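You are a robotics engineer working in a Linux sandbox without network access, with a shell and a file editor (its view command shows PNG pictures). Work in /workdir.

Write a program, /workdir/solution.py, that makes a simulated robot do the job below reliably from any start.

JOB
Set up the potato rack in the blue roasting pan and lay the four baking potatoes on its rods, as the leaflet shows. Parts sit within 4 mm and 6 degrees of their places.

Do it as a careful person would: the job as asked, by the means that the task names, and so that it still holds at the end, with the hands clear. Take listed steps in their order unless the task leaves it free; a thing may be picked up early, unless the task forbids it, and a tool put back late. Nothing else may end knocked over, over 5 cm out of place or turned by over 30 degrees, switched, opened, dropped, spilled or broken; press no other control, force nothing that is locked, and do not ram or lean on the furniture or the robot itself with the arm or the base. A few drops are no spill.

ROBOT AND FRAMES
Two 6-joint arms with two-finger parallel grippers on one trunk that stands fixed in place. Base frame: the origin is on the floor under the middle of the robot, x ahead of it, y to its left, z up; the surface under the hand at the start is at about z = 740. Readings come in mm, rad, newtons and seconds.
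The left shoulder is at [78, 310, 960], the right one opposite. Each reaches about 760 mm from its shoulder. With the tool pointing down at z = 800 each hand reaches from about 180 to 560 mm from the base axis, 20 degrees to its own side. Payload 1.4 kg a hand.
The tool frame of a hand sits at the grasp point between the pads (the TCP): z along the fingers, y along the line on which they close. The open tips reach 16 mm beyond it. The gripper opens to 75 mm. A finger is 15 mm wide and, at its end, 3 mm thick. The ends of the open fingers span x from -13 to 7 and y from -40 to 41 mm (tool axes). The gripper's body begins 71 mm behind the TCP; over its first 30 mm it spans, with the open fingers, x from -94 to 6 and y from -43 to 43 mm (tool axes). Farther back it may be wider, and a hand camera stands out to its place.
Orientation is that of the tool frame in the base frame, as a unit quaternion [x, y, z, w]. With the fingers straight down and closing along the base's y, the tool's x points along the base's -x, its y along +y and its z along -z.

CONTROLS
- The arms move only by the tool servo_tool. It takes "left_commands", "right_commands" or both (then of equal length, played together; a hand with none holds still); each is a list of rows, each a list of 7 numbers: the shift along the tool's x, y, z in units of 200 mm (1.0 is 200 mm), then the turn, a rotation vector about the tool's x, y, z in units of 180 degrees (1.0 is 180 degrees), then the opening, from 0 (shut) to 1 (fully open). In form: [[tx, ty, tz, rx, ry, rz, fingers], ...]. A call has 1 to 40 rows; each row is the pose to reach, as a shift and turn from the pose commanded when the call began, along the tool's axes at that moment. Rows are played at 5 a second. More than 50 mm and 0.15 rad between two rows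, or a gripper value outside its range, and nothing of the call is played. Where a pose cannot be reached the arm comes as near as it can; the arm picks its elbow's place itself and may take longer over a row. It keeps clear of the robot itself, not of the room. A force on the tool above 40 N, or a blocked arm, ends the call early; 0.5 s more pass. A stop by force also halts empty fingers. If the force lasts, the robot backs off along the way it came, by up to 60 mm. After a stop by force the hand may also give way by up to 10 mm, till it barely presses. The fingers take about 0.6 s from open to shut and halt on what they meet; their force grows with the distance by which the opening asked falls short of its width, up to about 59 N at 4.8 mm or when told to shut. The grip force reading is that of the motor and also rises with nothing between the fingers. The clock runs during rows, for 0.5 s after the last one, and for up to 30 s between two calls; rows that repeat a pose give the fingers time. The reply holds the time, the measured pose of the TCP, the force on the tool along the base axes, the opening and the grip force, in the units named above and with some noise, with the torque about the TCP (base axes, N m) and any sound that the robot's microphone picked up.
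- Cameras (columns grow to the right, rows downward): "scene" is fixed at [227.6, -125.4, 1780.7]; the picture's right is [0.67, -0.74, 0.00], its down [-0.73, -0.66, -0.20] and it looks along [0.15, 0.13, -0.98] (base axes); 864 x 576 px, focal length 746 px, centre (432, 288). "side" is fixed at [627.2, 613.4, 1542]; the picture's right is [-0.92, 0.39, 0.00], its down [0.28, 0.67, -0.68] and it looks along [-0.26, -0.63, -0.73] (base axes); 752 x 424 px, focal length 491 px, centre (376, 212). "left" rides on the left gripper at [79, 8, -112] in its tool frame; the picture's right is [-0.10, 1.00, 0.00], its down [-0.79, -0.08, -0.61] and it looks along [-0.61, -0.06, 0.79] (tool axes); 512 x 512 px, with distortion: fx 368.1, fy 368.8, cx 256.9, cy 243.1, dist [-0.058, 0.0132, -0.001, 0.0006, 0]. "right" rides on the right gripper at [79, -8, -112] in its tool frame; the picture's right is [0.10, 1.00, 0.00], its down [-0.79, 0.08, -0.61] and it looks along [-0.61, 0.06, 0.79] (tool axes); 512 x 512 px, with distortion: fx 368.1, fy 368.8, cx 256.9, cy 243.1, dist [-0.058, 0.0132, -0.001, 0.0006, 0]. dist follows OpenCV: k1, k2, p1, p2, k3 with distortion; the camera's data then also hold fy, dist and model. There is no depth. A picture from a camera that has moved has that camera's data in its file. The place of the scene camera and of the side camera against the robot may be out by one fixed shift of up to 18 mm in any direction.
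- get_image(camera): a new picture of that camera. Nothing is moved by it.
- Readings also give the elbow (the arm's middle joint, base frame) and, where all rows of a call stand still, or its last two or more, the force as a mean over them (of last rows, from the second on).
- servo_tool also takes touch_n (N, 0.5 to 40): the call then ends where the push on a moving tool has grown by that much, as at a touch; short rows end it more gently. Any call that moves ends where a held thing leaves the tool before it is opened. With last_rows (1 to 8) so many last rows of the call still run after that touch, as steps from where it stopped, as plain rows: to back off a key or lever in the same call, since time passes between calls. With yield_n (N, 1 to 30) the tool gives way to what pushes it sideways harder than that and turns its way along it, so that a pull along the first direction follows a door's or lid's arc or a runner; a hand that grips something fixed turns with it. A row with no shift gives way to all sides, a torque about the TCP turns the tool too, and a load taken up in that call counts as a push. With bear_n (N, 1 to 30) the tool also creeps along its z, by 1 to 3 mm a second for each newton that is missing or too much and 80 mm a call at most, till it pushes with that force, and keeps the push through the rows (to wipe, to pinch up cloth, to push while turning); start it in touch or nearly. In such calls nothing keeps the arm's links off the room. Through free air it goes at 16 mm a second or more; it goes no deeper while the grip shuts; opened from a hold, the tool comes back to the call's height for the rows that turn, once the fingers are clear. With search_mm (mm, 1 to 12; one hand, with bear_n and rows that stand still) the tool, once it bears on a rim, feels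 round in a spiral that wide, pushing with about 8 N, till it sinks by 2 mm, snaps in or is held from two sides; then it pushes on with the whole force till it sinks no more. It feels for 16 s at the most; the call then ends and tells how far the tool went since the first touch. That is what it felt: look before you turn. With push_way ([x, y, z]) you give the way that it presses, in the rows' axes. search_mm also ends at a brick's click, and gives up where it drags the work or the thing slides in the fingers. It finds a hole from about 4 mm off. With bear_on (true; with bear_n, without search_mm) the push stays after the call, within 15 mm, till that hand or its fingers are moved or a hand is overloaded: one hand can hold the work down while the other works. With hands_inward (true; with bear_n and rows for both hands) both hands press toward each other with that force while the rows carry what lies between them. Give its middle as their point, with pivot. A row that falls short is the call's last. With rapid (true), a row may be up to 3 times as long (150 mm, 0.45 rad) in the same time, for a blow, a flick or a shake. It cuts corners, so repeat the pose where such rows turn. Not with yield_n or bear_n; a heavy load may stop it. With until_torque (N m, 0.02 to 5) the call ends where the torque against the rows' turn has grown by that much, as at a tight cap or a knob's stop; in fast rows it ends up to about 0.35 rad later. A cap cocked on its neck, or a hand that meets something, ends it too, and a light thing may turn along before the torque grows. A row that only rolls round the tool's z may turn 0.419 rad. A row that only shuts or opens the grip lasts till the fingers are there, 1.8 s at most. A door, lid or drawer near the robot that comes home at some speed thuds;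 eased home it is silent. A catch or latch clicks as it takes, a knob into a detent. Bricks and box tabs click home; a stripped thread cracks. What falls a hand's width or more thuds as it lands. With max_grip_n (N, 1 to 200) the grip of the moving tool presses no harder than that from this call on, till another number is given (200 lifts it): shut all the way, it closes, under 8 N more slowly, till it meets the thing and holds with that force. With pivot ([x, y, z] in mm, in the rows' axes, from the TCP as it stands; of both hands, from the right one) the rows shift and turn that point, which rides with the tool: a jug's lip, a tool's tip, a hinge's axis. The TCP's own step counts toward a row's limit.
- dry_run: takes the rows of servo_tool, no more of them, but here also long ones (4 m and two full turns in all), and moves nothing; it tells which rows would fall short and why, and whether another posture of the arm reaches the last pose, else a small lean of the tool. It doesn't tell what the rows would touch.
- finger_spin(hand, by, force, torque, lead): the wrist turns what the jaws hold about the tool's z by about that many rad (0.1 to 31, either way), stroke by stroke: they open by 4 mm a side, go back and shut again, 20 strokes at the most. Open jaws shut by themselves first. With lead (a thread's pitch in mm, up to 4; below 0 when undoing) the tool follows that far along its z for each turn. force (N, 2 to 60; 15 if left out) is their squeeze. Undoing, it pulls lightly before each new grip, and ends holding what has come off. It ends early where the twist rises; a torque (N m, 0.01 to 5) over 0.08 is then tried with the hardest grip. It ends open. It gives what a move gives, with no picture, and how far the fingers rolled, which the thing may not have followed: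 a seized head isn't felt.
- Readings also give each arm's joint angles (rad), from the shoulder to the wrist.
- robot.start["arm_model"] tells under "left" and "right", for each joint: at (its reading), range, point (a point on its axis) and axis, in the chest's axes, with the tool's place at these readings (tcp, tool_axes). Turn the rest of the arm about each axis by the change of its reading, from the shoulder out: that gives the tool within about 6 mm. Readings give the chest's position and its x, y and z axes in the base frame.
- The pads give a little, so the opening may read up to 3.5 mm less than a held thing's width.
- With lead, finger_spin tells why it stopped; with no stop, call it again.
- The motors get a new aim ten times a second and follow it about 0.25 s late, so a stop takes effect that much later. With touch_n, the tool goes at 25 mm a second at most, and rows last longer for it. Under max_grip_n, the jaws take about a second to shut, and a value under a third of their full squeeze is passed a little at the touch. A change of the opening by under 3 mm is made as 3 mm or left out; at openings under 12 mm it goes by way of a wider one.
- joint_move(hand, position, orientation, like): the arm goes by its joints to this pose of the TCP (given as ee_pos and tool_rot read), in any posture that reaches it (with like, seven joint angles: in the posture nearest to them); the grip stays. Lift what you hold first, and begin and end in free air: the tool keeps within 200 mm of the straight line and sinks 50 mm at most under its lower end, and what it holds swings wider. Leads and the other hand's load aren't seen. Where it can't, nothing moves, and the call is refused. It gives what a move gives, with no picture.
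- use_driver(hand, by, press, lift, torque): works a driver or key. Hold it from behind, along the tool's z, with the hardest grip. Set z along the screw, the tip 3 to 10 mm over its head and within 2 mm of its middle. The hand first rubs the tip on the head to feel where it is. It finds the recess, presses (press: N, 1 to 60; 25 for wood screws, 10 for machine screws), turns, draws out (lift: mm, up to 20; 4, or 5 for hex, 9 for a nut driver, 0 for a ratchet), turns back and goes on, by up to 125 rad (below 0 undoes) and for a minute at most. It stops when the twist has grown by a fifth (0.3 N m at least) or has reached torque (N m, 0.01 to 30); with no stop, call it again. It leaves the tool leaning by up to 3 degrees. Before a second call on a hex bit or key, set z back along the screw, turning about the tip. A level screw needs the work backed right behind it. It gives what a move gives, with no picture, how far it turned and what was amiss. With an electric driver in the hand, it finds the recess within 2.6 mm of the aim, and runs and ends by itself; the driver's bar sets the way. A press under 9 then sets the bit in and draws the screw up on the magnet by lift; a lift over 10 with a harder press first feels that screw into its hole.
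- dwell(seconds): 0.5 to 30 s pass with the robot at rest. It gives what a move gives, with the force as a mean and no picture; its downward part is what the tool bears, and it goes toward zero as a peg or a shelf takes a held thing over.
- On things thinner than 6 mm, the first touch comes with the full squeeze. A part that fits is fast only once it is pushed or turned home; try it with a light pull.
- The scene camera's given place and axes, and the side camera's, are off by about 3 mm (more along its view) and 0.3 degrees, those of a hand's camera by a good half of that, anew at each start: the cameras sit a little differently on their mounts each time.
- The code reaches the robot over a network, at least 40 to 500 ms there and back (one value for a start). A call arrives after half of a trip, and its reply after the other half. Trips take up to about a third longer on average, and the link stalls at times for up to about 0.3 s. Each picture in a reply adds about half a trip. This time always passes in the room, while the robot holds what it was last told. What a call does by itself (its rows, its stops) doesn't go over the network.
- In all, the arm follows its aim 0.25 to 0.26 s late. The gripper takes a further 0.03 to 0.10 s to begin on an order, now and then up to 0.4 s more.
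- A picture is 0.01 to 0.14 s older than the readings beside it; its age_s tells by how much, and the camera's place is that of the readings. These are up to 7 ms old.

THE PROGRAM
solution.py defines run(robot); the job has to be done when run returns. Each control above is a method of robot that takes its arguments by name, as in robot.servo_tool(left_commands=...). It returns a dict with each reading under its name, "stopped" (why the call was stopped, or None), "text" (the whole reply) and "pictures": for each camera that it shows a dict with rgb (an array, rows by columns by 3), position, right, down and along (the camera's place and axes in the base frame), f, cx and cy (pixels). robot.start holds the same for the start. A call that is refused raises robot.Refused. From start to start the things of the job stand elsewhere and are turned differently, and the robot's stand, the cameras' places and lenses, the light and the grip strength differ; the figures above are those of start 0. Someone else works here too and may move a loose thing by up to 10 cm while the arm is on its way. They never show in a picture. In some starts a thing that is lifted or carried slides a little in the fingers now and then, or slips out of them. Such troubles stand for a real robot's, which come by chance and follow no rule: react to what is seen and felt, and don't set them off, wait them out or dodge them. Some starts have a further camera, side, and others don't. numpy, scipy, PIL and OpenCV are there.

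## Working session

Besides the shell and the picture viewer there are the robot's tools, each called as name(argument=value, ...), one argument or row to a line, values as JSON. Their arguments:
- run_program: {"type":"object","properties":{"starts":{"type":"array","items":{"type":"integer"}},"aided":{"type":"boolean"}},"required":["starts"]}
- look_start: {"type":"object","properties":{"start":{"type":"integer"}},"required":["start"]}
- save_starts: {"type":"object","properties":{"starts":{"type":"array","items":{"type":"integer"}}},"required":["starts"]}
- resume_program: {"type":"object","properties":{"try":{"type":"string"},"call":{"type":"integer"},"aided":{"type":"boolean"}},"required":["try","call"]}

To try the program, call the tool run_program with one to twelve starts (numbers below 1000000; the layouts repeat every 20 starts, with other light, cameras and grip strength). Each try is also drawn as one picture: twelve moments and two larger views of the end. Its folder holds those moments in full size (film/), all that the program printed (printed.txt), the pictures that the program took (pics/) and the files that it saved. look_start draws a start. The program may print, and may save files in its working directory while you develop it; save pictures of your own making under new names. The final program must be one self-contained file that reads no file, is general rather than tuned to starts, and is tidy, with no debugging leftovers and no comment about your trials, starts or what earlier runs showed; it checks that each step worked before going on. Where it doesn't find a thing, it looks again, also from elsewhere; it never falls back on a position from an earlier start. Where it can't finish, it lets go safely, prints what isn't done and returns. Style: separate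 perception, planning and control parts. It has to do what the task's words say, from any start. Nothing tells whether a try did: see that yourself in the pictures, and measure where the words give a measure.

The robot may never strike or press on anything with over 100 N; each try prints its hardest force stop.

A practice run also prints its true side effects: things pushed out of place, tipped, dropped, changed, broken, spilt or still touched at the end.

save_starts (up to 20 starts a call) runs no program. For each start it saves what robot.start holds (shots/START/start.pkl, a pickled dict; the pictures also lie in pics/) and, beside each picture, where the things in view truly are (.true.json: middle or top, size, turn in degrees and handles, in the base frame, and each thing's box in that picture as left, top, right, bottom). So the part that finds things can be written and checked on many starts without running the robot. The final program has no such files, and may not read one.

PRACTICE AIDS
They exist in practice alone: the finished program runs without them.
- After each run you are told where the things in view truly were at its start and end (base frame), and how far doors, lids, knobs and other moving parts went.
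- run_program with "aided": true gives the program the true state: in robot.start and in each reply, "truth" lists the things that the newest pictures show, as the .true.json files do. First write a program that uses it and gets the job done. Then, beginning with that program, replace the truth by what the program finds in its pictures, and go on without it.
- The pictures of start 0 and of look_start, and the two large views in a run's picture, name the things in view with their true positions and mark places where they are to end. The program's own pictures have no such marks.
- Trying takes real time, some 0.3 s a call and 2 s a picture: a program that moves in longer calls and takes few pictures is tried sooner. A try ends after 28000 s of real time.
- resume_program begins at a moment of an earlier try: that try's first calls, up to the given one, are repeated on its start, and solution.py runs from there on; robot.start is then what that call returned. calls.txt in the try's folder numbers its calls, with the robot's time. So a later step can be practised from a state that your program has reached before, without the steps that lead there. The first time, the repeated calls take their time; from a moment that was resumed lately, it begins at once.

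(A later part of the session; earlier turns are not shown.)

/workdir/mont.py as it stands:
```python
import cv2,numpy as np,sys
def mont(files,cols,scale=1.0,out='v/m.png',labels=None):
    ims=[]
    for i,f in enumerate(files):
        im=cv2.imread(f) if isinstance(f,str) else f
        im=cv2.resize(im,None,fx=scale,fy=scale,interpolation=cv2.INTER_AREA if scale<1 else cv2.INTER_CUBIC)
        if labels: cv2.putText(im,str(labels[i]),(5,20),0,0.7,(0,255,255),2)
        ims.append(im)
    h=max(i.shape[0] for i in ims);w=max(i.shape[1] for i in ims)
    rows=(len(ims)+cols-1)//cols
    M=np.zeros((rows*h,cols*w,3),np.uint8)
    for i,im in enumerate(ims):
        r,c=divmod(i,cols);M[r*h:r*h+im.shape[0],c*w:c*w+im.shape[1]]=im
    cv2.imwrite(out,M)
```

```bash
cd /workdir && sed -n 1,260p src/60_job*
```

```text
# ======================================================================================
# THE JOB
# ======================================================================================

PLATE_GRIP, ROD_GRIP = (-38, 0, 36), (-49, 0, 4.3)
PLATE_LOAD = box_balls((-80, 0, 0), (80, 0, 52), 3), 0.45
ROD_LOAD = box_balls((-122, 0, -6), (122, 0, 6), 6), 0.4
POTATO_LOAD = box_balls((-44, 0, -24), (44, 0, 24), 24), 1.0
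NEAR_CORNER, FAR_CORNER = shift(-76, 0, 0), shift(76, 0, 0)
POTATO_PLACES = ((38, -52), (38, 52), (-38, -52), (-38, 52))
RELAY = POTATO_PLACES[-1]
POTATO_BALANCE = pose(rot_z(0.5) @ rot_x(1.5) @ rot_y(2.2), (-0.4, 0.9, 0))
RACK_KNOWN = spread(1.5, 0.4, 1, 0.15, 0.2, 0.2)


class Job:
    def __init__(self, robot):
        self.robot = robot
        self.calibration = Calibration({hand: Chain(robot.start, hand) for hand in HANDS})
        self.room = Room()
        self.arms = {hand: Arm(robot, hand, self.calibration, self.room) for hand in HANDS}
        self.arms["left"].other, self.arms["right"].other = self.arms["right"], self.arms["left"]
        self.scene_shift = np.eye(4)
        self.place = None
        self.leads = collections.defaultdict(float)

    def overview(self):
        view = View("scene", self.robot.get_image(camera="scene")["pictures"]["scene"])
        view.pose = self.scene_shift @ view.given
        return view

    def park(self, arm):
        arm.travel(pose(DOWN, (280, 440 * SIDE[arm.hand], 960)))

    def find_things(self):
        self.room.put(("unknown",), shift(0, 0, TABLE_Z), (300, -700, 0), (800, 500, 100))
        for arm in self.arms.values():
            arm.fingers(0)
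            self.park(arm)
        self.first = self.overview()
        found = survey(self.first)
        place = self.place = Workplace(self.calibration, self.room, found)
        surveyed = place.pan.pose
        for arm in self.arms.values():
            self.calibrate(arm)
            self.park(arm)
        self.scene_shift = place.pan.pose @ inv(surveyed)
        place.rest.moved_to(self.scene_shift @ place.rest.pose)
        for potato in place.potatoes:
            potato.pose = self.scene_shift @ potato.pose
        place.refresh()

    def look_at(self, arm, target, yaw, pitch, distance, row_angle, gap=25.0):
        """Takes a picture of a point from as near to the given way as the arm can."""
        arm.plan.other_arm = arm.other.plan.balls(arm.other.angles)
        changes = itertools.product((0, 12, -12, 25, -25, 45, -45), (0, 8, -8, 16, -16, 26), (0, -25, 30, 60))
        changes = sorted((abs(a) / 15 + abs(b) / 8 + abs(c) / 25, a, b, c) for a, b, c in changes)
        T = arm.plan.cheapest(((cost, aim_camera(arm.mount, target, yaw + a, pitch + b, distance + c, row_angle))
                               for cost, a, b, c in changes), gap)
        if T is None:
            raise Trouble("the %s arm has no place to look from" % arm.hand)
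        arm.travel(T)
        return arm.look()

    def calibrate(self, arm):
        """Looks at the pan and the holder from several sides, coming nearer as the arm's errors become known."""
        ways = [(20, 0, 330, 0.1), (55, 5, 310, 0.25), (90, 15, 280, 0.4), (25, 25, 240, 0.1),
                (0, 5, 330, 0.1), (40, 15, 300, 0.1), (70, 5, 330, 0.2), (10, 20, 280, 0.1)]
        seen = 0
        for yaw, pitch, distance, share in ways:
            target = (1 - share) * self.place.pan.pose[:3, 3] + share * self.place.holder.pose[:3, 3] + [0, 0, 20]
            view = self.look_at(arm, target, -SIDE[arm.hand] * yaw, pitch, distance, 12, (70, 50, 40, 35)[seen])
            if self.place.pan.sight(view) is not None or self.place.pan.find_again(view) is not None:
                self.place.holder.sight(view)
                self.place.refresh()
                seen += 1
            if seen == 4:
                return
        raise Trouble("the %s hand's camera doesn't find the pan" % arm.hand)

    # ---- plates

    def track_plate(self, arm, view, distance=10, turn=10):
        """Finds how the plate sits in the fingers."""
        view, tool = view.with_hand(), self.calibration.tool(view)
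        view.pose = self.calibration.camera(view)
        for aside in (0, 1.5, -1.5, 3, -3):
            T = PLATE_EDGE_ON[0].search(view, tool @ arm.held @ shift(0, aside, 0), PLATE_GRIP, distance, turn)
            fit = fit_shape(PLATE_EDGE_ON, [view], T, spread(1, 0.7, 1, 0.3, 1, 0.3), (3, 2, 2))
            if fit.good(100, 0.6):
                arm.hold(inv(tool) @ fit.pose)
                return
        raise Trouble("the plate isn't where the fingers took it")

    def take_plate(self, arm, slot, seat):
        source = shift(slot, 0, 6) @ pose(rot_z(-90 * SIDE[arm.hand]))
        for pitch in (20, 23, 26, 30, 34):
            grip = grasp(pitch, 0, PLATE_GRIP)
            angles = [arm.plan.angles(lifted(T @ grip, 45)) for T in (self.place.pan.pose @ seat, self.place.holder.pose @ source)]
            if all(q is not None and q[2] > 58 * DEG for q in angles):
                break
        arm.fingers(30)
        arm.travel(lifted(self.place.holder.pose @ source @ grip, 55))
        holder = self.place.holder.sight(arm.look())
        if holder is None:
            raise Trouble("the holder isn't where it was")
        arm.line(holder @ source @ grip)
        arm.settle(inv(grip), holder @ source, spread(2, 1, 2, 1, 1, 0.7))
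        arm.fingers(0, 200)
        if arm.opening < 2.5:
            raise Trouble("the fingers missed the plate")
        arm.hold(inv(grip), PLATE_LOAD)
        self.place.holder.touched()
        arm.rise(50)
        self.track_plate(arm, arm.look())

    def see_slot(self, arm):
        view = arm.look()
        self.track_plate(arm, view)
        pan = self.place.see_pan(view.without(apply(arm.tool @ arm.held, PLATE[0].vertices)))
        if pan is None:
            raise Trouble("the pan isn't where it was")
        return pan

    def insert_plate(self, arm, seat):
        """Lowers the plate's near corner into its slot, then the far one."""
        arm.travel(lifted(self.place.pan.pose @ seat @ inv(arm.held), 60))
        pan, tolerance = self.see_slot(arm), spread(1.2, 0.35, 4, 1.2, 0.7, 0.2)
        for aside, yaw in ((0, 0), (0, 0), (0, 0.45), (0, -0.45), (0.8, 0), (-0.8, 0), (0, 0.9), (0, -0.9)):
            entry = seat @ shift(2, aside, POST_TOP - PAN_FLOOR) @ NEAR_CORNER @ pose(rot_z(yaw) @ rot_y(-4.5))
            arm.line(arm.above(arm.held @ NEAR_CORNER, pan @ entry, 10))
            for _ in range(6):
                pan = self.see_slot(arm)
                if np.abs(arm.miss(arm.held @ NEAR_CORNER, pan @ entry, tolerance, 10)[0]).max() < 1.3:
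                    break
                arm.settle(arm.held @ NEAR_CORNER, pan @ entry, tolerance, 10)
            note('aligned',_,tw(inv(pan@seat)@arm.tool@arm.held@shift(0,0,26)),rel_true('notched',arm))
            self.place.pan.touched()
            if self.sink_plate(arm, pan):
                break
            arm.line(lifted(arm.tool, 25), 6, False)
        else:
            raise Trouble("the plate doesn't go into its slots")
        arm.line(pan @ seat @ shift(0, 0, -2) @ inv(arm.held), 4, False)
        note('seated',tw(inv(pan@seat)@arm.tool@arm.held),arm.reply[arm.hand+'_contact_force'])
        arm.let_go(22)
        arm.rise(45)
        side = SIDE[arm.hand]
        self.place.plates.append(side)
        self.place.refresh()
        view = self.look_at(arm, (pan @ seat)[:3, 3] + [0, 0, 30], -60 * side, 10, 230, 18)
        pan = self.place.see_pan(view)
        plate = None if pan is None else self.place.see_plate(view, pan, side)
        note('left',plate is not None and tw(inv(pan@seat)@plate),rel_true('notched',arm))

    def sink_plate(self, arm, pan):
        """Sinks the plate till both corners are between their posts; False if it comes to rest on them."""
        def height():
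            return max((inv(pan) @ arm.tool @ arm.held @ corner)[2, 3] for corner in (NEAR_CORNER, FAR_CORNER))

        for press in (0, 2, 5, 9):
            before = height()
            if before < POST_TOP - 4:
                return True
            came = arm.sink(arm.held @ FAR_CORNER, min(before - POST_TOP + 7, 16), press)
            note('  sunk',round(came,1),round(height(),1),arm.reply[arm.hand+'_contact_force'])
            if press and came < 1.5:
                break
        return height() < POST_TOP - 4

    def set_plates(self):
        for hand, slot in (("right", 24), ("left", -24)):
            arm, seat = self.arms[hand], plate_seat(SIDE[hand])
            self.take_plate(arm, slot, seat)
            self.insert_plate(arm, seat)
            arm.fingers(0)
            self.park(arm)



    # ---- rods

    def track_rod(self, arm, view):
        tool = self.calibration.tool(view)
        view.pose = self.calibration.camera(view)
        fit = fit_held_rod(view, tool @ arm.held)
        note('rod in hand',view.index,fit.count,round(fit.share,2),tw(inv(tool@arm.held@shift(-49,0,0))@fit.pose@shift(-49,0,0)))
        if arm.opening < 4:
            raise Trouble("the rod has left the fingers")
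        if fit.good(25, 0.55):
            arm.hold(inv(tool) @ fit.pose)
        rod = tool @ arm.held
        return view.without(apply(rod, RodHead(-1).vertices)).without(apply(rod, corners((-116, -4, -4), (122, 4, 4))))

    def take_rod(self, arm, y):
        source, grip, rest = shift(0, y, 22), grasp(30, 0, ROD_GRIP), self.place.rest
        arm.fingers(24)
        arm.travel(lifted(rest.pose @ source @ grip, 50))
        seen = rest.sight(arm.look())
        if seen is None:
            raise Trouble("the rest isn't where it was")
        arm.line(seen @ source @ grip)
        arm.settle(inv(grip), seen @ source, spread(2, 1, 1.5, 2, 1, 1))
        arm.fingers(0, 200)
        if arm.opening < 4:
            raise Trouble("the fingers missed the rod")
        arm.hold(inv(grip), ROD_LOAD)
        rest.touched()
        arm.rise(50)
        self.track_rod(arm, arm.look())

    def stand_off(self, arm, seat, hidden):
        """Looks at the pan from above and behind a seat, and returns the pan's pose."""
        raised = arm.plan.leaning(lifted(self.place.pan.pose @ seat @ shift(-70, 0, 0), 75), arm.held)
        arm.travel(raised @ inv(arm.held))
        view = hidden(arm, arm.look())
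        pan = self.place.see_pan(view)
        note('pan seen',view.index,pan is not None and tw(inv(self.place.pan.pose)@pan))
        if pan is None and self.place.see_plate(view, self.place.pan.pose, SIDE[arm.hand]) is None:
            raise Trouble("the pan isn't where it was")
        return self.place.pan.pose if pan is None else pan

    def see_notches(self, arm, x):
        """The pose of a rod that lies in a pair of notches, going by the plate under the camera."""
        view, side = self.track_rod(arm, arm.look()), SIDE[arm.hand]
        pan = self.place.pan.pose
        plate = self.place.see_plate(view, pan, side)
        if plate is None:
            raise Trouble("the plate isn't where it was")
        near, far = (apply(T, (x, 0, ROD_SEAT - PAN_FLOOR)) for T in (plate, pan @ plate_seat(-side)))
        error = near - apply(pan @ plate_seat(side), (x, 0, ROD_SEAT - PAN_FLOOR))
        note('plate seen',view.index,error)
        way = unit((far + error / 2 - near) * [1, 1, 0])
        return flat_pose(*(near + 110 * way), np.arctan2(way[1], way[0]) / DEG)

    def lay_rod(self, arm, x):
        seat = shift(x, 0, ROD_SEAT) @ pose(rot_z(-90 * SIDE[arm.hand]))
        pan = self.stand_off(arm, seat, self.track_rod)
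        rolled = arm.plan.leaning(pan @ seat, arm.held)
        lean, notches = inv(pan @ seat) @ rolled, pan @ seat
        tolerance = spread(1, 1.2, 3, 3, 0.5, 0.4)
        arm.travel(arm.above(arm.held, lifted(rolled, 3.5), 35))
        arm.line(arm.above(arm.held, lifted(rolled, 3.5), 18))
        for _ in range(5):
            notches = self.see_notches(arm, x)
            point = arm.held @ inv(lean)
            arc = arm.chain.jacobian(arm.angles, notches)[:3, 1]
            goal = notches @ shift(-10 * arc[0] / arc[2], 0, 3.5)
            if np.abs(arm.miss(point, goal, tolerance, 18)[0]).max() < 1.3:
                break
            arm.settle(point, goal, tolerance, 18)
        note('aligned',_,round(tw(lean)[3]),tw(inv(notches)@arm.tool@point),rel_true('rack rod',arm))
        self.set_down(arm, point, notches, 1.0)
        notches = self.see_notches(arm, x)
        ends = apply(inv(notches) @ arm.tool @ arm.held, [(-110, 0, 0), (110, 0, 0)]) - [(-110, 0, 0), (110, 0, 0)]
        note('sunk',ends.ravel(),rel_true('rack rod',arm))
        arm.let_go(18)
        arm.line(arm.tool @ shift(0, 0, -30))
        arm.line(arm.tool @ shift(12, 0, -35), 25)
        arm.look()
```

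```bash
cd /workdir && sed -n 260,480p src/60_job*; cat dbg.py e1.py ed.py lays.py last.py
```

```text
        arm.look()
        note('left',rel_true('rack rod',arm))
        self.place.rods.append(x)
        self.place.pan.touched(0.7)
        self.place.refresh()

    def set_down(self, arm, point, seat, above):
        """Sinks a frame on the tool till it is that little above its seat, or rests on something."""
        press = 0.0
        while press < 7:
            height = (inv(seat) @ arm.tool @ point)[2, 3]
            if height < above + 1.5:
                break
            came = arm.sink(point, height - above, press)
            note('  sank',round(height,1),round(came,1),press)
            press += 2.0 if came > 1 else 3.0

    def set_rods(self):
        arm, rest = self.arms["right"], self.place.rest
        view = self.look_at(arm, rest.pose[:3, 3], heading(rest.pose), 5, 340, 9)
        if rest.sight(view) is None:
            raise Trouble("the rest isn't where it was")
        for y, x in zip(REST_PLACES[::-1], (-21, -55, 55, 21)):
            self.take_rod(arm, y)
            self.lay_rod(arm, x)
        arm.fingers(0)
        self.park(arm)

    # ---- potatoes

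    def inspect_potato(self, potato):
        arm = self.arms["left" if potato.pose[1, 3] > 0 else "right"]
        potato.pose = lifted(potato.pose, self.calibration.table + POTATO_HEIGHT - potato.pose[2, 3])
        view = self.look_at(arm, potato.pose[:3, 3], 0, 10, 200, 16)
        T=potato.pose
        if not potato.recognise(view):
            raise Trouble("a potato isn't where it was")
        note('inspect',view.index,tw(inv(T)@potato.pose))

    def follow_potato(self, view, potato, T, doubt):
        """Finds a potato near a pose, in the part of a view that no other potato is in front of."""
        for other in self.place.potatoes:
            if other is not potato and norm(other.pose[:3, 3] - view.eye) < norm(T[:3, 3] - view.eye):
                view = view.without(apply(other.pose, POTATO[0].vertices), 12)
        return potato.follow(view, T, doubt)

    def track_potato(self, arm, potato):
        view = arm.look()
        tool = self.calibration.tool(view)
        if not self.follow_potato(view, potato, tool @ arm.held, spread(3, 3, 3, 6, 3, 3)):
            raise Trouble("the potato isn't where the fingers took it")
        note('potato in hand',view.index,tw(inv(tool@arm.held)@potato.pose))
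        arm.hold(inv(tool) @ potato.pose)
        return view.without(apply(potato.pose, POTATO[0].vertices))

    def see_potato(self, arm, potato, doubt):
        view = arm.look()
        T=potato.pose
        if not self.follow_potato(view, potato, potato.pose, doubt):
            raise Trouble("the potato isn't where it was")
        note('potato seen',view.index,tw(inv(T)@potato.pose))
        potato.skin.learn(view, potato.pose)

    def take_potato(self, arm, potato, grip):
        arm.fingers(68)
        arm.travel(potato.pose @ grip @ shift(-15, 0, -55))
        self.see_potato(arm, potato, spread(6, 6, 4, 2, 1, 2))
        arm.line(potato.pose @ grip @ shift(0, 0, -35), 20)
        arm.line(potato.pose @ grip, 8)
        self.see_potato(arm, potato, spread(1, 1, 1, 0.5, 0.5, 0.5))
        self.grip_potato(arm, potato, grip)
        arm.rise(50)
        self.track_potato(arm, potato)

    def grip_potato(self, arm, potato, grip):
        arm.settle(inv(grip), potato.pose, spread(2, 1.2, 1.5, 1.5, 2, 1.5))
        arm.fingers(0, 18)
        if arm.opening < 35:
            raise Trouble("the fingers missed the potato")
        held = inv(arm.tool) @ potato.pose
        arm.hold(shift(0, -held[1, 3], 0) @ held, POTATO_LOAD)
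        potato.place = None
        self.place.refresh(potato)

    def see_rack(self, view, rack, doubt):
        T=rack
        rack = self.place.see_rack(view, rack, doubt)
        if rack is None:
            raise Trouble("the rack isn't where it was")
        note('rack seen',view.index,tw(inv(T)@rack))
        return rack

    def over_plate(self, arm, aim, place):
        """A potato's pose above and behind its aim, in which the camera sees the nearest plate past it."""
        def row_angle(T):
            _, down, ahead = apply(inv(T @ inv(arm.held) @ arm.mount), (place[0], np.copysign(110, place[1]), 55))
            return np.arctan2(-down, ahead) / DEG

        poses = [shift(0, 60 * SIDE[arm.hand], height) @ aim for height in range(50, 140, 5)]
        return self.place.pan.pose @ min(poses, key=lambda T: abs(row_angle(T) - 24))

    def lower_potato(self, arm, potato, rack, aim):
        """Sinks the potato to just above the rods, anew if it strays from midway between them."""
        tolerance = spread(1.2, 0.6, 2.5, 1.5, 1.5, 1.0)
        for _ in range(4):
            arm.line(arm.above(arm.held, rack @ aim, 8))
            for _ in range(6):
                rack = self.see_rack(self.track_potato(arm, potato), rack, RACK_KNOWN)
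                if np.abs(arm.miss(arm.held, rack @ aim, tolerance, 7)[0]).max() < 1.25:
                    break
                arm.settle(arm.held, rack @ aim, tolerance, 7)
            note('aligned',_,round(arm.angles[2]/DEG),arm.miss(arm.held, rack @ aim, tolerance, 7)[0]*tolerance/spread(1,1,1,1,1,1))
            for _ in range(2):
                height = (inv(rack) @ arm.tool @ arm.held)[2, 3] - POTATO_SEAT
                if height > 2.0:
                    note('  sank',height,arm.sink(arm.held, height - 0.8))
            note('sunk',tw(inv(rack@aim)@arm.tool@arm.held))
            if np.abs(to_twist(inv(rack @ aim) @ arm.tool @ arm.held) / spread(2, 1.3, 4, 2.5, 3, 1.7)).max() < 1:
                break
        return rack

    def lay_potato(self, arm, potato, place, roll):
        side = SIDE[arm.hand]
        seat = shift(0, self.leads[arm.hand, place], 0) @ facing(potato_seat(place), (0, -side, 0))
        turn = inv(arm.held) @ pose(DOWN) @ upright(pose(DOWN) @ arm.held, (1, 0, 0))
        aim = seat @ pose(rot_x(roll)) @ inv(turn) @ POTATO_BALANCE
        aside = self.over_plate(arm, aim, place) @ turn
        arm.travel(arm.plan.leaning(aside, arm.held @ turn, 0.05) @ inv(arm.held @ turn))
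        rack = self.place.see_rack(self.track_potato(arm, potato), self.place.pan.pose, spread(4, 3, 3, 0.5, 0.5, 0.5))
        note('over plate',rack is not None and tw(inv(self.place.pan.pose)@rack))
        rack = self.place.pan.pose if rack is None else rack
        arm.travel(arm.above(arm.held, rack @ aim, 35))
        rack = self.see_rack(self.track_potato(arm, potato), rack, spread(2.5, 0.4, 2, 0.2, 0.3, 0.3))
        rack = self.lower_potato(arm, potato, rack, aim)
        T = arm.tool @ arm.held
        arm.let_go(arm.opening + 6)
        arm.fingers(66)
        view = arm.look()
        if not self.follow_potato(view, potato, T, spread(3, 3, 3, 10, 3, 3)):
            raise Trouble("the potato hasn't stayed on the rods")
        rack = self.see_rack(view.without(apply(potato.pose, POTATO[0].vertices)), rack, RACK_KNOWN)
        lying = inv(rack) @ potato.pose
        note('settled',view.index,tw(turn@inv(seat)@lying),'rack',lying[:3,3]-potato_seat(place)[:3,3],rel_place(place))
        potato.place, potato.tries = place, potato.tries + 1
        self.judge(potato, lying)
        arm.line(arm.tool @ shift(0, 0, -50))
        self.place.pan.touched(0.7)
        self.place.refresh()

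    def check_row(self, x):
        """Looks whether the potatoes on one pair of rods lie as they should."""
        pan = self.place.pan.pose
        arm = self.arms["left" if pan[1, 3] > 0 else "right"]
        self.park(arm.other)
        arm.fingers(0)
        view = self.look_at(arm, apply(pan, (x, 0, POTATO_SEAT)), heading(pan) - 10 * SIDE[arm.hand], 5, 230, 19)
        rack = self.see_rack(view, pan, spread(4, 4, 3, 0.5, 0.5, 0.7))
        for place, potato in self.place.laid.items():
            if place[0] == x:
                if not self.follow_potato(view, potato, rack @ inv(pan) @ potato.pose, spread(3, 2, 0.7, 6, 1.5, 2)):
                    raise Trouble("a potato isn't where it was laid")
                self.judge(potato, inv(rack) @ potato.pose)
                note('laid',view.index,place,tw(inv(facing(pan@potato_seat(place),potato.pose[:3,0]))@potato.pose)[3:],(inv(pan)@potato.pose)[:3,3]-potato_seat(place)[:3,3],rel_place(place))

    def judge(self, potato, lying):
        """Notes a potato's pose in the pan's frame, and whether that is near enough to its seat."""
        error = to_twist(inv(potato_seat(potato.place)) @ upright(lying @ POTATO_AXES, (0, 1, 0)))
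        potato.pose = self.place.pan.pose @ lying
        potato.fits = norm(error[:2] * [1, 0.7]) < 3.0 and norm(error[3:] * [1, 0.7, 1]) < 5.0 * DEG

    def best_move(self, potatoes, places, most_roll, most_strain):
        moves, pan = [], self.place.pan.pose
        for arm, potato, place in itertools.product(self.arms.values(), potatoes, places):
            seat = facing(pan @ potato_seat(place), (0, -SIDE[arm.hand], 0))
            plan = plan_potato(arm.plan, potato.pose, ("potato", potato), seat, most_roll, most_strain)
            if plan is not None:
                in_the_way = len(places) > 1 and place[1] * SIDE[arm.hand] > 0
                awkward = place == RELAY and upright(potato.pose, (1, 0, 0))[2, 1] > 0
                moves.append((plan[0] + 1.5 * in_the_way - 0.6 * awkward, arm, potato, place, *plan[1:]))
        return min(moves, key=lambda move: move[0])[1:] if moves else None

    def next_potato_move(self):
        """Fills the far row first. What no arm can bring to its place in one go is handed on at the relay place."""
        laid, loose = self.place.laid, [potato for potato in self.place.potatoes if not potato.place]
        empty = [place for place in POTATO_PLACES[:3] if place not in laid]
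        row = [place for place in empty if place[0] == empty[0][0]]
        askew = [([potato], [place], 0) for place, potato in laid.items() if not potato.fits and potato.tries < 6]
        if row and RELAY in laid:
            choices = [([laid[RELAY]], row, 0)] + askew
        else:
            choices = askew + [(loose, row, 0)] + [(loose, [RELAY], 15)] * (RELAY not in laid)
        for strain, (potatoes, places, roll) in itertools.product((0.45, 0.65, 0.85), choices):
            move = self.best_move(potatoes, places, roll, strain)
            if move is not None:
                return move
        return None

    def set_potatoes(self):
        for potato in self.place.potatoes:
            self.inspect_potato(potato)
        self.place.refresh()
        while True:
            move = self.next_potato_move()
            if move is None:
                self.check_row(POTATO_PLACES[0][0])
                move = self.next_potato_move()
            if move is None:
                break
            arm, potato, place, grip, lean, roll = move
            note('MOVE',arm.hand,self.place.potatoes.index(potato),place,'lean',lean,'roll',roll)
            self.park(arm.other)
            self.take_potato(arm, potato, grip)
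            self.lay_potato(arm, potato, place, roll)
            self.check_row(place[0])
            self.leads[arm.hand, place] -= ((inv(self.place.pan.pose) @ potato.pose)[1, 3] - place[1]) / 2
        for arm in self.arms.values():
            self.park(arm)
# ---------------- dev only
import pickle,time
np.set_printoptions(precision=2,suppress=True,linewidth=200)
def tw(T):
    t=to_twist(T);return np.r_[t[:3],t[3:]/DEG]
VIEWS=[];MOVES=[];FOLLOWS=[];FITS=[];TRUTH={};TRUTHS=[]
_look=Arm.look
def look_(s):
    v=_look(s);v.index=len(VIEWS);v.truth=TRUTH.get('t');v.opening=s.opening;VIEWS.append(v);return v
Arm.look=look_
_fit=fit_shape
def fit_shape(shapes,views,guess,doubt,reaches=(6,4,3,2),start=None):
    f=_fit(shapes,views,guess,doubt,reaches,start)
    if reaches[-1]<4:
        for v in views:
            U=[];M=[]
            for sh in shapes:
                n,p,m,_=sh.find(v,f.pose,3)
                if n: U.append(v.project(apply(f.pose,p)) if isinstance(sh,(Skin,Placed)) else sh.outline(v,f.pose)[1]);M.append(m)
            if U: FITS.append((getattr(v,'index',-1),np.vstack(U),np.vstack(M)))
        LOG.append(fmt('   fit',[getattr(v,'index',-1) for v in views],type(shapes[0]).__name__,f.count,round(f.share,2),tw(inv(guess)@f.pose)))
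    return f
class Spy:
    def __init__(s,r): s.r=r;s.start=r.start;s.Refused=r.Refused;s.n=0
    def __getattr__(s,k):
        def f(**kw):
            r=getattr(s.r,k)(**kw);s.n+=1
            if k=='servo_tool': MOVES.append((s.n,kw,{a:b for a,b in r.items() if a not in ('pictures','truth')}))
            if r.get('truth'):
                TRUTH['t']=r['truth'];TRUTHS.append((s.n,r['truth']))
            if r.get('stopped') or 'sound' in r['text'].lower(): say('  !!',s.n,r.get('stopped'),[l for l in r['text'].split('\n') if 'sound' in l.lower() or 'hear' in l.lower()])
            return r
        return f
LOG=[]
def fmt(*a): return ' '.join(str(x) for x in a)
def note(*a): LOG.append(fmt(*a))
def say(*a): note(*a);print(*a)
def rel_true(name,arm):
    p=true('pan');t=true(name)
    if not p or not t: return None
    P=flat_pose(*p[0][0][:2],740,p[0][1]+90);c,y,tilt=min(t,key=lambda x:norm(np.array(x[0])-arm.tool[:3,3]))
    return 'TRUE',apply(inv(P),c).round(1).tolist(),round((y-p[0][1]-90+45)%90-45),tilt
def rel_place(place):
    p=true('pan');t=true('potato')
    if not p or not t: return None
    P=flat_pose(*p[0][0][:2],740,p[0][1]+90);c,y,tilt=min(t,key=lambda x:norm(apply(inv(P),x[0])[:2]-place))
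    return 'TRUE',(apply(inv(P),c)-[*place,68]).round(1).tolist(),round((y-p[0][1]+90)%180-90),tilt
def dump(job=None):
    open('log.txt','w').write('\n'.join(LOG))
    out=[]
    for v in VIEWS:
        w=copy.copy(v);w.image=None;w.light=None;w.free=None;out.append(w.__dict__)
    pickle.dump((out,FITS),open('views.pkl','wb'));pickle.dump(TRUTHS,open('truths.pkl','wb'));pickle.dump((MOVES,FOLLOWS),open('moves.pkl','wb'))
def true(name):
    t=TRUTH.get('t',[]);t=t['things'] if isinstance(t,dict) else t
    return [(x['centre'],x['yaw'],x['tilt']) for x in t if name in x['name']]

_follow=Arm.follow
def follow_(s,path,*a,**k):
    r0=s.readings.copy();a0=s.angles.copy();aim0=s.aim.copy();d0=s.droop.copy()
    try: _follow(s,path,*a,**k)
    finally: FOLLOWS.append(dict(hand=s.hand,n=len(path),r0=r0,a0=a0,aim0=aim0,goal=np.array(path[-1]),a1=s.angles.copy(),r1=s.readings.copy(),aim=s.aim.copy(),droop=d0))
Arm.follow=follow_

def final_report(job):
    for arm in job.arms.values(): job.park(arm)
    job.overview()
    p=true('pan')
    if not p: return
    P=flat_pose(*p[0][0][:2],740,p[0][1]+90);out=[]
    say('FINAL',' '.join('%s,%s,%s/%d/%d'%(*np.round(r[1]).astype(int),r[2],r[3]) for r in map(rel_place,POTATO_PLACES) if r))
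import traceback
def run(robot):
    robot=Spy(robot);job=Job(robot)
    try:
        job.find_things()
        note('chi',job.calibration.solve(),'pan',tw(job.place.pan.pose),true('pan'))
        for h in HANDS: note('offsets',h,job.calibration.offsets(h)/DEG,tw(job.calibration.mount_error(h)),job.calibration.play(h)/DEG)
        job.set_plates();note('plates done')
        job.set_rods();note('rods done')
        job.set_potatoes();final_report(job)
    except Trouble as e:
        say('TROUBLE',e)
        for a in job.arms.values(): a.look()
        job.overview()
    except Exception: say(traceback.format_exc())
    finally: dump()
def sub(path,a,b,new):
    s=open(path).read();i=s.index(a);j=s.index(b,i) if b else len(s);open(path,'w').write(s[:i]+new+s[j:])
def rep(path,a,b):
    s=open(path).read();assert a in s,a;open(path,'w').write(s.replace(a,b))
G,V,T,C,S,P,W,A,J=('src/%s.py'%n for n in ('10_geometry','20_view','25_things','30_calib','35_scene','40_plan','45_world','50_arm','60_job'))
import glob,sys,re
for d in sorted(x for r in sys.argv[1:] for x in glob.glob('runs/%03d_*'%int(r))):
    if not glob.glob(d+'/log.txt'): continue
    L=open(d+'/log.txt').read().split('\n');mv=None
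    for l in L:
        if l.startswith('MOVE'): mv=l[5:].replace(' lean','').replace('roll ','r');sunk=al=None;sank=''
        if mv and l.startswith('aligned'): al=l
        if mv and l.startswith('  sank'): sank+=' %.1f>%.1f'%tuple(map(float,l.split()[1:3]))
        if mv and l.startswith('sunk'): sunk=l[5:]
        if mv and l.startswith('settled'):
            f=lambda s:' '.join('%5.1f'%float(x) for x in re.search(r'\[(.*?)\]',s).group(1).split())
            print(d[5:].replace('_start',' ').ljust(7),mv.ljust(40),'|',f(sunk),'|',f(l),'|',l[l.index("('TRUE")+9:-1] if 'TRUE' in l else '',sank[-18:])
from dev import *
import sys
run=int(sys.argv[1]);ims=[];lab=[]
for s in map(int,sys.argv[2:]):
    V,F=load_views((run,s));L=open(rundir((run,s))+'/log.txt').read().split('\n');i=len(V)-1-2*any(l.startswith('TROUBLE') for l in L)
    U=[f[1] for f in F if f[0]==i];M=[f[2] for f in F if f[0]==i]
    ims.append(draw(V[i],[np.vstack(U[-2:]),np.vstack(M[-2:])] if U else [],1,crop=(0,0,512,400)));lab.append(s)
    print('==',s);print('\n'.join(l[:120] for l in L[-5:]))
mont(ims,3,1.3,'v/a.png',lab)
```

```bash
cd /workdir && python3 lays.py 21 22; grep -v "^   fit" runs/022_start32/log.txt | tail -32 | cut -c1-200; ls runs/022_start32 runs/022_start32/film; cat dev.py
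```

```text
021 10  right 0 (38, 52) (44, -21, 0.23) r0      |   0.5  -0.0   0.7   0.2  -0.2   0.4 |   0.5   0.3   0.8   2.1   2.3   1.0 | [-1.0, 2.0, 0.0], 2, 3  9.4>8.7
021 10  right 0 (38, 52) (44, -21, 0.23) r0      |  -0.1  -0.8   2.3  -0.2  -0.2  -0.9 |  -1.1  -1.2  -0.5  -3.1  -4.2  -3.4 | [1.0, -3.0, 0.0], -3, 5  8.8>6.4 2.4>0.2
021 10  left 2 (-38, 52) (38, 12, 0.02) r0       |  -0.3  -0.9   1.8  -0.3   0.1   0.2 |  -0.5  -0.4  -0.0   0.6   1.2   0.4 | [0.0, 0.0, 0.0], 2, 2  10.0>8.3
021 10  right 2 (38, -52) (32, -18, 0.28) r0     |  -0.1   0.1   1.1   0.3  -0.6  -0.6 |   1.3  -0.0  -0.5   2.7   3.8  -1.0 | [0.0, -1.0, 0.0], 1, 4  7.7>6.7
021 2   left 2 (38, -52) (44, 21, 0.36) r0       |  -1.1  -2.4   2.5  -1.1   0.8   1.2 |  -1.5  -1.4  -0.8  -1.1   0.8   1.1 | [1.0, -2.3, 0.0], 3, 2  7.0>4.1 2.9>0.5
021 2   right 2 (38, -52) (32, -15, 0.0) r0      |   0.7  -1.5   1.4  -0.4  -0.9  -1.3 |   0.7  -2.5  -0.9  -9.3  -2.0  -4.1 | [2.9, 0.7, -1.0], -3, 10  8.5>4.8 3.7>2.3
021 24  right 0 (38, 52) (44, -12, 0.16) r0      |  -0.9  -0.1   0.4   0.6  -0.9   0.5 |  -0.5   0.8  -0.6   2.5   2.8   1.5 | [0.3, 0.1, 1.0], 1, 4  5.6>5.2
021 24  left 1 (-38, 52) (32, 9, 0.0) r0         |  -0.6  -1.5   1.2  -0.0   0.3  -0.9 |  -2.6  -2.0  -1.5 -11.2  -0.5  -3.0 | [2.4, -2.8, -1.0], -1, 12  7.1>4.4 2.7>1.6
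021 36  left 1 (38, -52) (38, 15, 0.0) r0        |  -0.3  -0.6   0.9   0.1  -0.1   0.2 |  -0.6  -1.4  -1.1  -0.5   0.8   0.6 | [1.1, -0.7, 0.0], 1, 2  4.1>3.2
021 36  left 3 (38, 52) (32, 6, 0.0) r0          |  -0.6  -0.5   0.6  -0.1   0.5  -0.3 |  -0.7  -0.9  -0.4   1.0   1.7  -0.2 | [-0.1, 0.3, 0.0], 1, 1  6.8>3.4 3.4>2.8
021 9   left 2 (38, -52) (38, 21, 0.13) r0       |   0.3  -1.1   3.4  -0.7  -0.3  -0.6 |  -0.8  -2.2  -1.2  -2.1   0.5   0.3 | [1.0, -1.0, 0.0], 2, 3  7.9>4.0 3.9>0.5
021 9   left 3 (38, 52) (32, 18, 0.0) r0         |  -0.7  -0.4   1.1  -0.6   0.2   0.0 |   0.2  -0.7  -0.6   1.2   5.7  -0.8 | [0.0, 1.0, 0.0], 0, 3  8.8>7.7
021 9   left 0 (-38, -52) (44, 0, 0.02) r0       |   0.7   0.9   1.3  -0.7  -0.6   0.4 |   2.7   0.6   0.2   1.2   4.2   0.8 | [-1.0, -4.0, 1.0], 2, 3  5.9>4.6
022 21  left 2 (38, 52) (38, 21, 0.04) r0        |   0.9  -0.1   0.8  -0.3  -0.2   0.0 |   1.8   0.1  -0.1   1.7   4.8   0.3 | [-1.0, 2.0, 0.0], 2, 3  6.3>4.7 4.3>3.6
022 21  left 0 (-38, 52) (44, 0, 0.02) r0        |   0.4   1.1   0.3   1.2  -0.6  -0.4 |   1.4   0.7  -0.1   3.6   3.6  -0.1 | [0.0, -1.0, 0.0], 0, 4  8.7>8.3 9.1>8.8
022 21  right 0 (38, -52) (44, -15, 0.3) r0      |  -1.4   0.9   1.6   0.3  -0.1   0.4 |  -0.9   0.4  -0.1   5.2   4.5   1.4 | [0.0, 1.0, 0.0], 2, 4  6.1>4.4
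022 23  left 1 (38, -52) (38, 18, 0.0) r0        |   0.1   0.4  -0.1  -0.4  -0.2   0.0 |   1.5   0.0  -0.0   0.7   5.2   0.3 | [0.0, 1.0, 1.0], 2, 3  8.4>8.5
022 23  left 2 (38, 52) (32, 9, 0.0) r0          |  -1.3  -1.1   2.1  -0.9   0.2  -0.0 |  -1.8  -1.4  -0.3   1.1   2.9   0.2 | [1.0, -1.0, 1.0], 1, 0  8.8>6.7 2.2>0.1
022 23  left 0 (-38, -52) (38, 0, 0.0) r0        |   0.7   0.1   0.7  -0.9   0.4  -0.1 |   0.6   1.0  -0.1   2.6   2.7   0.8 | [1.0, -1.0, 1.0], 2, 4  9.3>8.6
022 23  left 3 (-38, 52) (25, 0, 0.0) r0         |   0.5   0.4   2.3  -0.5   0.0   0.8 |   1.8   1.3  -0.2   3.1   4.2   0.3 | [0.0, -1.0, 1.0], 2, 5  8.1>5.5 2.7>0.4
022 23  left 3 (-38, 52) (25, 0, 0.0) r0         |   1.6   0.6   1.4  -0.3  -0.1   0.8 |   1.3   1.4  -0.1   2.3   2.7   4.4 | [0.0, 0.0, 1.0], 6, 4 .3 2.9>1.6 7.4>6.1
022 23  right 0 (-38, -52) (25, 0, 0.0) r0       |  -0.4   1.1   1.5   0.8   0.6   0.0 |   0.4   0.6   0.6   6.0   4.8  -0.3 | [1.0, 0.0, 1.0], 1, 6  9.3>7.3 2.0>0.5
022 23  right 0 (-38, -52) (25, 0, 0.0) r0       |  -0.4   1.7   1.9   0.5   0.2  -0.3 |  -0.2   1.0   0.5   6.4   4.8  -0.3 | [2.0, 1.0, 1.0], 0, 7 .4 8.2>4.2 3.9>2.0
022 23  right 0 (-38, -52) (25, 0, 0.0) r0       |   0.5  -0.3   1.5   0.1   0.0   0.9 |   0.4  -0.3   0.5   3.2   4.0   1.8 | [0.0, 1.0, 0.0], 2, 4  8.7>7.3
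022 23  right 0 (-38, -52) (25, 0, 0.0) r0       |  -0.6   0.7   1.7  -0.5   0.0  -0.8 |  -0.1   0.2   0.1   5.1   4.9  -1.9 | [1.0, 1.0, 0.0], -1, 6  8.5>6.7
022 23  right 0 (-38, -52) (25, 0, 0.0) r0       |  -0.9   0.8   1.7   0.6   0.1  -0.9 |   0.0   0.4   0.4   5.1   5.3  -2.0 | [1.0, 1.0, 0.0], -1, 6  6.5>4.8
022 23  left 3 (-38, 52) (25, 0, 0.0) r0         |   0.6   0.5   0.6  -0.0   0.6   0.1 |   1.4   1.4  -0.2   3.1   4.2   0.5 | [0.0, 0.0, 1.0], 2, 5  5.2>4.6
022 23  left 3 (-38, 52) (25, 0, 0.0) r0         |   0.2   0.9   1.1  -0.2   0.2  -0.8 |   1.6   1.5  -0.1   4.0   4.7  -1.3 | [1.0, 0.0, 1.0], 0, 6  7.6>6.6
022 23  left 3 (-38, 52) (25, 0, 0.0) r0         |   0.2  -0.9   0.6  -0.2   0.5   0.8 |   0.7   0.7  -0.4   1.2   3.8   1.3 | [0.0, 1.0, 0.0], 3, 3 .4 2.3>0.8 6.6>6.1
022 26  left 1 (38, -52) (38, 18, 0.0) r0        |  -0.4  -1.3   0.9  -0.1  -0.2  -0.2 |  -1.4  -1.1  -0.7  -0.1   0.7   0.2 | [-0.8, -1.3, 0.0], 1, 2  9.5>8.6
022 26  left 3 (38, 52) (32, 9, 0.0) r0          |  -1.2  -1.2   1.8   0.3  -0.1   0.4 |  -2.5  -0.7   0.2   0.4   1.0   0.8 | [-0.2, -2.3, 0.0], 1, 2  6.6>5.0 6.4>4.6
022 26  right 0 (-38, -52) (32, 0, 0.0) r0       |   0.4  -0.1   0.8  -0.1   0.1  -0.4 |   0.4   0.5   0.0   2.7   4.2   0.5 | [-1.8, 0.4, 1.0], 1, 3  8.7>7.9
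022 26  left 2 (-38, 52) (25, 0, 0.0) r0         |   1.0   1.0   1.0  -0.1   1.1   0.6 |   0.9   1.3   0.8   4.3   3.8   1.6 | [0.8, 0.3, 1.0], 2, 5  5.4>4.4
022 26  left 2 (-38, 52) (25, 0, 0.0) r0         |   1.0   0.6   1.2  -0.2   1.4   0.3 |   1.1   0.8   0.4   3.4   4.1   1.3 | [-0.2, 0.4, 1.0], 2, 4  6.0>4.9
022 26  left 2 (-38, 52) (25, 0, 0.0) r0         |  -0.3   0.2   1.4  -0.5   0.6   0.6 |  -0.0   0.8   0.3   3.1   3.8   1.5 | [-0.2, 1.4, 0.0], 2, 4  6.8>5.4
022 26  left 2 (-38, 52) (25, 0, 0.0) r0         |  -0.2   0.7   1.9   0.3   0.1  -0.2 |   1.1   1.4   0.4   4.6   4.5  -0.2 | [0.8, -0.7, 0.0], 1, 6  7.0>5.4 7.7>5.8
022 26  left 2 (-38, 52) (25, 0, 0.0) r0         |  -0.7  -0.4   1.6  -0.1   0.3  -0.2 |  -0.7   0.5   0.4   2.6   4.0   1.0 | [-0.2, 1.4, 0.0], 2, 4 .2 5.0>2.2 8.2>6.6
022 27  right 0 (38, 52) (38, -15, 0.01) r0      |  -0.2  -0.8   1.4  -0.1  -0.5   0.1 |   0.1  -0.4  -1.1   2.9   2.6   0.9 | [-0.5, -0.3, 0.0], 2, 3  5.6>4.3 8.5>7.1
022 27  left 1 (-38, 52) (32, 15, 0.0) r0        |  -0.6  -0.5   1.6  -0.2   0.5   0.1 |  -0.4   0.2   0.7   1.2   4.8   0.9 | [-0.6, -1.6, 0.0], 2, 3  6.0>4.4
022 27  right 1 (38, -52) (25, -12, 0.01) r0     |  -0.1  -0.9   0.2  -0.1   0.3  -0.1 |  -0.2   0.4  -0.8   1.9   3.9   0.6 | [-0.2, -1.5, 0.0], 2, 4  6.8>4.2 2.6>2.5
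022 27  left 2 (-38, -52) (44, 21, 0.18) r0      |  -1.2   0.5   1.2  -0.2   0.7   0.2 |  -0.5   0.4  -0.2   2.5   5.3   0.9 | [-1.3, -2.9, 1.0], 2, 4  10.1>8.8
022 27  right 2 (-38, -52) (25, 0, 0.0) r0       |  -0.2   0.1   1.0  -0.3   0.9   0.7 |  -0.1   0.9   0.7   1.4   4.8   1.1 | [-1.5, 0.1, 0.0], 2, 4  7.2>4.6 2.6>1.6
022 32  right 1 (38, -52) (50, -12, 0.25) r0     |  -3.9  -0.6   1.5  -1.2   0.6  -0.8 |  -1.2  -0.9  -0.5  26.8   1.7  -6.0 | [5.0, -2.0, -5.0], -11, 27 10.7>0.7 10.0>-0.6
022 33  right 0 (38, 52) (38, -12, 0.0) r0       |  -0.9  -0.5   3.4  -0.3   0.0   0.5 |  -1.8   0.4   2.3   1.1   1.5   0.9 | [0.0, 1.0, 1.0], 2, 3 .9 7.5>2.4 5.1>1.6
022 33  left 2 (38, -52) (38, 21, 0.33) r0       |   0.1  -0.7   1.1  -0.0   0.1   0.2 |   1.9   0.6  -0.5   2.2   4.4   0.8 | [-1.0, 2.0, 1.0], 3, 3  8.7>5.6 3.0>1.9
022 33  left 3 (-38, -52) (32, 12, 0.0) r0       |  -0.7  -0.3   1.1   0.2   0.3   0.1 |   0.6   0.2  -0.6   2.5   5.2   0.9 | [-1.0, 2.0, 1.0], 2, 3  6.6>3.6 2.9>1.8
022 33  left 1 (-38, 52) (32, -3, 0.0) r0        |  -0.1  -0.3   1.4   0.3  -0.5   0.2 |   0.0  -0.4   0.7   1.2   3.2   0.7 | [0.0, 1.0, 1.0], 2, 3  6.6>4.0 2.6>1.2
022 34  right 1 (38, 52) (50, -15, 0.3) r0       |   0.1  -0.4   0.6  -0.8   0.2  -0.1 |  -0.2   0.2   0.3   2.6   2.8  -0.2 | [-1.0, -2.0, 1.0], 1, 3  6.9>6.4
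022 34  left 2 (-38, 52) (32, 12, 0.01) r0       |  -0.7   0.1   1.5   0.1   0.0   0.6 |  -0.6   0.2   0.5   2.1   4.7   1.3 | [-1.0, -1.0, 0.0], 3, 3 .6 8.8>5.2 3.7>2.2
022 34  right 2 (38, -52) (32, -18, 0.0) r0      |  -0.1  -0.5   1.6   0.7  -0.2  -0.5 |   0.4   0.2   0.5   1.2   3.2  -0.1 | [0.0, 0.0, 0.0], 2, 3  4.7>3.1
022 34  left 3 (-38, -52) (44, 18, 0.11) r0      |  -0.8  -0.1  -1.2  -0.3  -0.1   0.1 |  -0.7  -0.2  -0.6   1.7   6.3   0.3 | [0.0, -3.0, 0.0], 1, 3  7.0>8.2
022 34  right 3 (-38, -52) (25, -3, 0.0) r0      |  -0.6  -0.3   1.5  -0.5   0.3  -0.2 |  -0.7   0.1   0.1   1.2   4.4   0.2 | [0.0, -1.0, 0.0], 2, 3  5.7>4.2
022 34  left 0 (-38, 52) (50, 0, 0.24) r0        |   0.3   1.3   1.6  -0.5  -0.4  -1.0 |   1.1   1.5   0.3   4.8   4.0  -0.0 | [1.0, -2.0, 0.0], 2, 5  8.1>3.4 4.7>3.1
potato in hand 73 [ 0.03 -0.04  0.08 -0.16 -0.01  0.07]
rack seen 73 [-0.18 -0.26 -0.8   0.09  0.12 -0.06]
potato in hand 74 [-0.05 -0.02  0.04 -0.08  0.02  0.03]
rack seen 74 [ 0.21 -0.15  0.07 -0.06  0.02 -0.02]
potato in hand 75 [ 0.2  -0.04  0.01  0.44  0.08 -0.14]
rack seen 75 [-0.46 -0.11 -0.33 -0.    0.04  0.01]
potato in hand 76 [-0.24  0.   -0.02 -0.3   0.16  0.06]
rack seen 76 [ 0.36 -0.11  0.25 -0.02 -0.07 -0.02]
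potato in hand 77 [-0.43  0.32 -0.17 -0.47  0.38  0.53]
rack seen 77 [ 0.1  -0.08 -0.59 -0.   -0.02 -0.06]
aligned 5 52 [-1.6   0.43 -3.85 -0.09  0.55 -0.25]
  sank 10.708094227318014 0.7165932550482239
  sank 9.996415789202644 -0.589970733703467
sunk [ 2.69 -2.41 10.77 -0.48 -1.98  0.64]
potato in hand 78 [ 1.05 -0.49  0.27  0.81 -0.11 -0.84]
rack seen 78 [ 0.34  0.39  1.09 -0.04 -0.06  0.08]
potato in hand 79 [ 0.43 -0.29  0.09  0.46 -0.02 -0.25]
rack seen 79 [ 0.19 -0.99 -0.41  0.12  0.09 -0.15]
potato in hand 80 [-0.85  0.5  -0.43 -0.8   0.72  0.55]
rack seen 80 [ 0.07 -0.91 -0.06  0.05  0.01 -0.2 ]
potato in hand 81 [ 0.61  0.03  0.38  0.12 -1.    0.07]
rack seen 81 [ 0.38  0.21  0.5  -0.01 -0.12  0.04]
potato in hand 82 [ 0.02  0.    0.05  0.24 -0.31  0.1 ]
rack seen 82 [-0.88  1.1   0.59 -0.13 -0.05  0.2 ]
potato in hand 83 [-0.03 -0.39  0.43 -0.74 -1.29 -0.44]
rack seen 83 [ 0.17  0.48 -0.01 -0.08  0.02  0.03]
aligned 5 54 [ 3.86  0.29  5.53  1.01 -0.65  0.78]
sunk [-3.88 -0.6   1.47 -1.16  0.63 -0.79]
rack seen 84 [-0.54  0.38 -0.4   0.17  0.15 -0.12]
settled 84 [-1.24 -0.91 -0.45 26.79  1.72 -5.99] rack [ 0.91 -1.24 -0.45] ('TRUE', [5.0, -2.0, -5.0], -11, 27)
rack seen 85 [ 2.47  1.5   1.2  -0.01 -0.94 -0.39]
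TROUBLE a potato isn't where it was laid
runs/022_start32:
calls.txt
film
film.png
log.txt
moves.pkl
pics
printed.txt
solution.py
truths.pkl
views.pkl

runs/022_start32/film:
00_0s.png
01_20s.png
02_61s.png
03_83s.png
04_121s.png
05_154s.png
06_216s.png
07_270s.png
08_374s.png
09_461s.png
10_614s.png
11_631s.png
from lib import *
import pickle
from mont import mont
np.set_printoptions(precision=2,suppress=True,linewidth=170)
def draw(view,uvs,scale=1,cols=((0,255,0),(0,0,255),(0,255,255),(255,0,255),(255,255,0))*3,crop=None):
    im=cv2.resize(view.rgb[:,:,::-1].copy(),None,fx=scale,fy=scale,interpolation=cv2.INTER_CUBIC)
    for uv,c in zip(uvs,cols):
        for p in uv:
            if np.abs(p).max()<5000:
                x,y=(int(v) for v in np.round((p+0.5)*scale-0.5));cv2.rectangle(im,(x,y),(x+(scale>1),y+(scale>1)),c,-1)
    return im if crop is None else im[crop[1]*scale:crop[3]*scale,crop[0]*scale:crop[2]*scale]
def old_views(run,start):
    st=pickle.load(open(f'shots/{start}/start.pkl','rb'));ch={h:Chain(st,h) for h in HANDS};V=[];prev={}
    for t,c,r,last,cmd in pickle.load(open(f'runs/{run}/log.pkl','rb')):
        v=View(r['pictures'][c]);v.name=c;v.tag=t
        if c in HANDS:
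            v.joints=read_joints(ch[c],last,c);v.mount=inv(ch[c].forward(v.joints))@v.given;v.opening=last[c+'_gripper_width']
        V.append(v)
    return ch,V
def old_views(run,start):
    st=pickle.load(open(f'shots/{start}/start.pkl','rb'));ch={h:Chain(st,h) for h in HANDS};V=[];prev={}
    for t,c,r,last,cmd in pickle.load(open(f'runs/{run}/log.pkl','rb')):
        v=View(c,r['pictures'][c]);v.tag=t
        if c in HANDS:
            q=read_joints(ch[c],last,c);v.opening=last[c+'_gripper_width'];pq=prev.get(c,q);prev[c]=q;v.ride(q,np.clip((q-pq)/(0.3*DEG),-1,1),inv(ch[c].forward(q))@v.given,v.opening)
        V.append(v)
    return ch,V
def tw(T):
    t=to_twist(T);return np.r_[t[:3],t[3:]/DEG]
def show(v,shapes,T,scale=2,crop=None,reach=3):
    U=[];M=[]
    for sh in shapes:
        p,uv,n=sh.outline(v,T)
        if len(p): o,ok=sh.match(v,uv,n,reach);U.append(uv);M.append((uv+n*o[:,None])[ok])
    return draw(v,[np.vstack(U),np.vstack(M)] if U else [],scale,crop=crop)
import json
def truth(i,name): return [x for x in json.load(open(f'shots/{i}/pics/000_scene.true.json'))['things'] if x['name']==name]
import glob
def rundir(n): return glob.glob(f'runs/{n:03d}_*' if isinstance(n,int) else f'runs/{n[0]:03d}_start{n[1]}')[0]
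def load_views(n):
    vs,fits=pickle.load(open(rundir(n)+'/views.pkl','rb'));V=[]
    for d in vs:
        v=View.__new__(View);v.__dict__.update(d);v.image=white_balanced(v.rgb);v.light=cv2.GaussianBlur(np.log(v.image.mean(2)+20),(0,0),0.9);v.free=np.ones(v.rgb.shape[:2],bool)
        if v.joints is not None: v.ride(v.joints,v.slack,v.mount,v.opening)
        V.append(v)
    return V,fits
def overlay(n,idx,scale=1,cols=3,out='v/a.png',crop=None,marks=True):
    V,F=load_views(n);ims=[]
    for i in idx:
        U=[f[1] for f in F if f[0]==i];M=[f[2] for f in F if f[0]==i]
        ims.append(draw(V[i],[np.vstack(U),np.vstack(M)] if U and marks else [],scale,crop=crop))
    mont(ims,cols,1.0,out,idx)
def follows(n,a=0,b=None):
    M,F=pickle.load(open(rundir(n)+'/moves.pkl','rb'))
    for k,f in list(enumerate(F))[a:b]:
        print(k,f['hand'][0],f['n'],'want',(f['goal']-f['a0'])/DEG,'miss',(f['a1']-f['goal'])/DEG,'aim-r',(f['aim']-f['r1'])/DEG,'droop',f['droop']/DEG)
```

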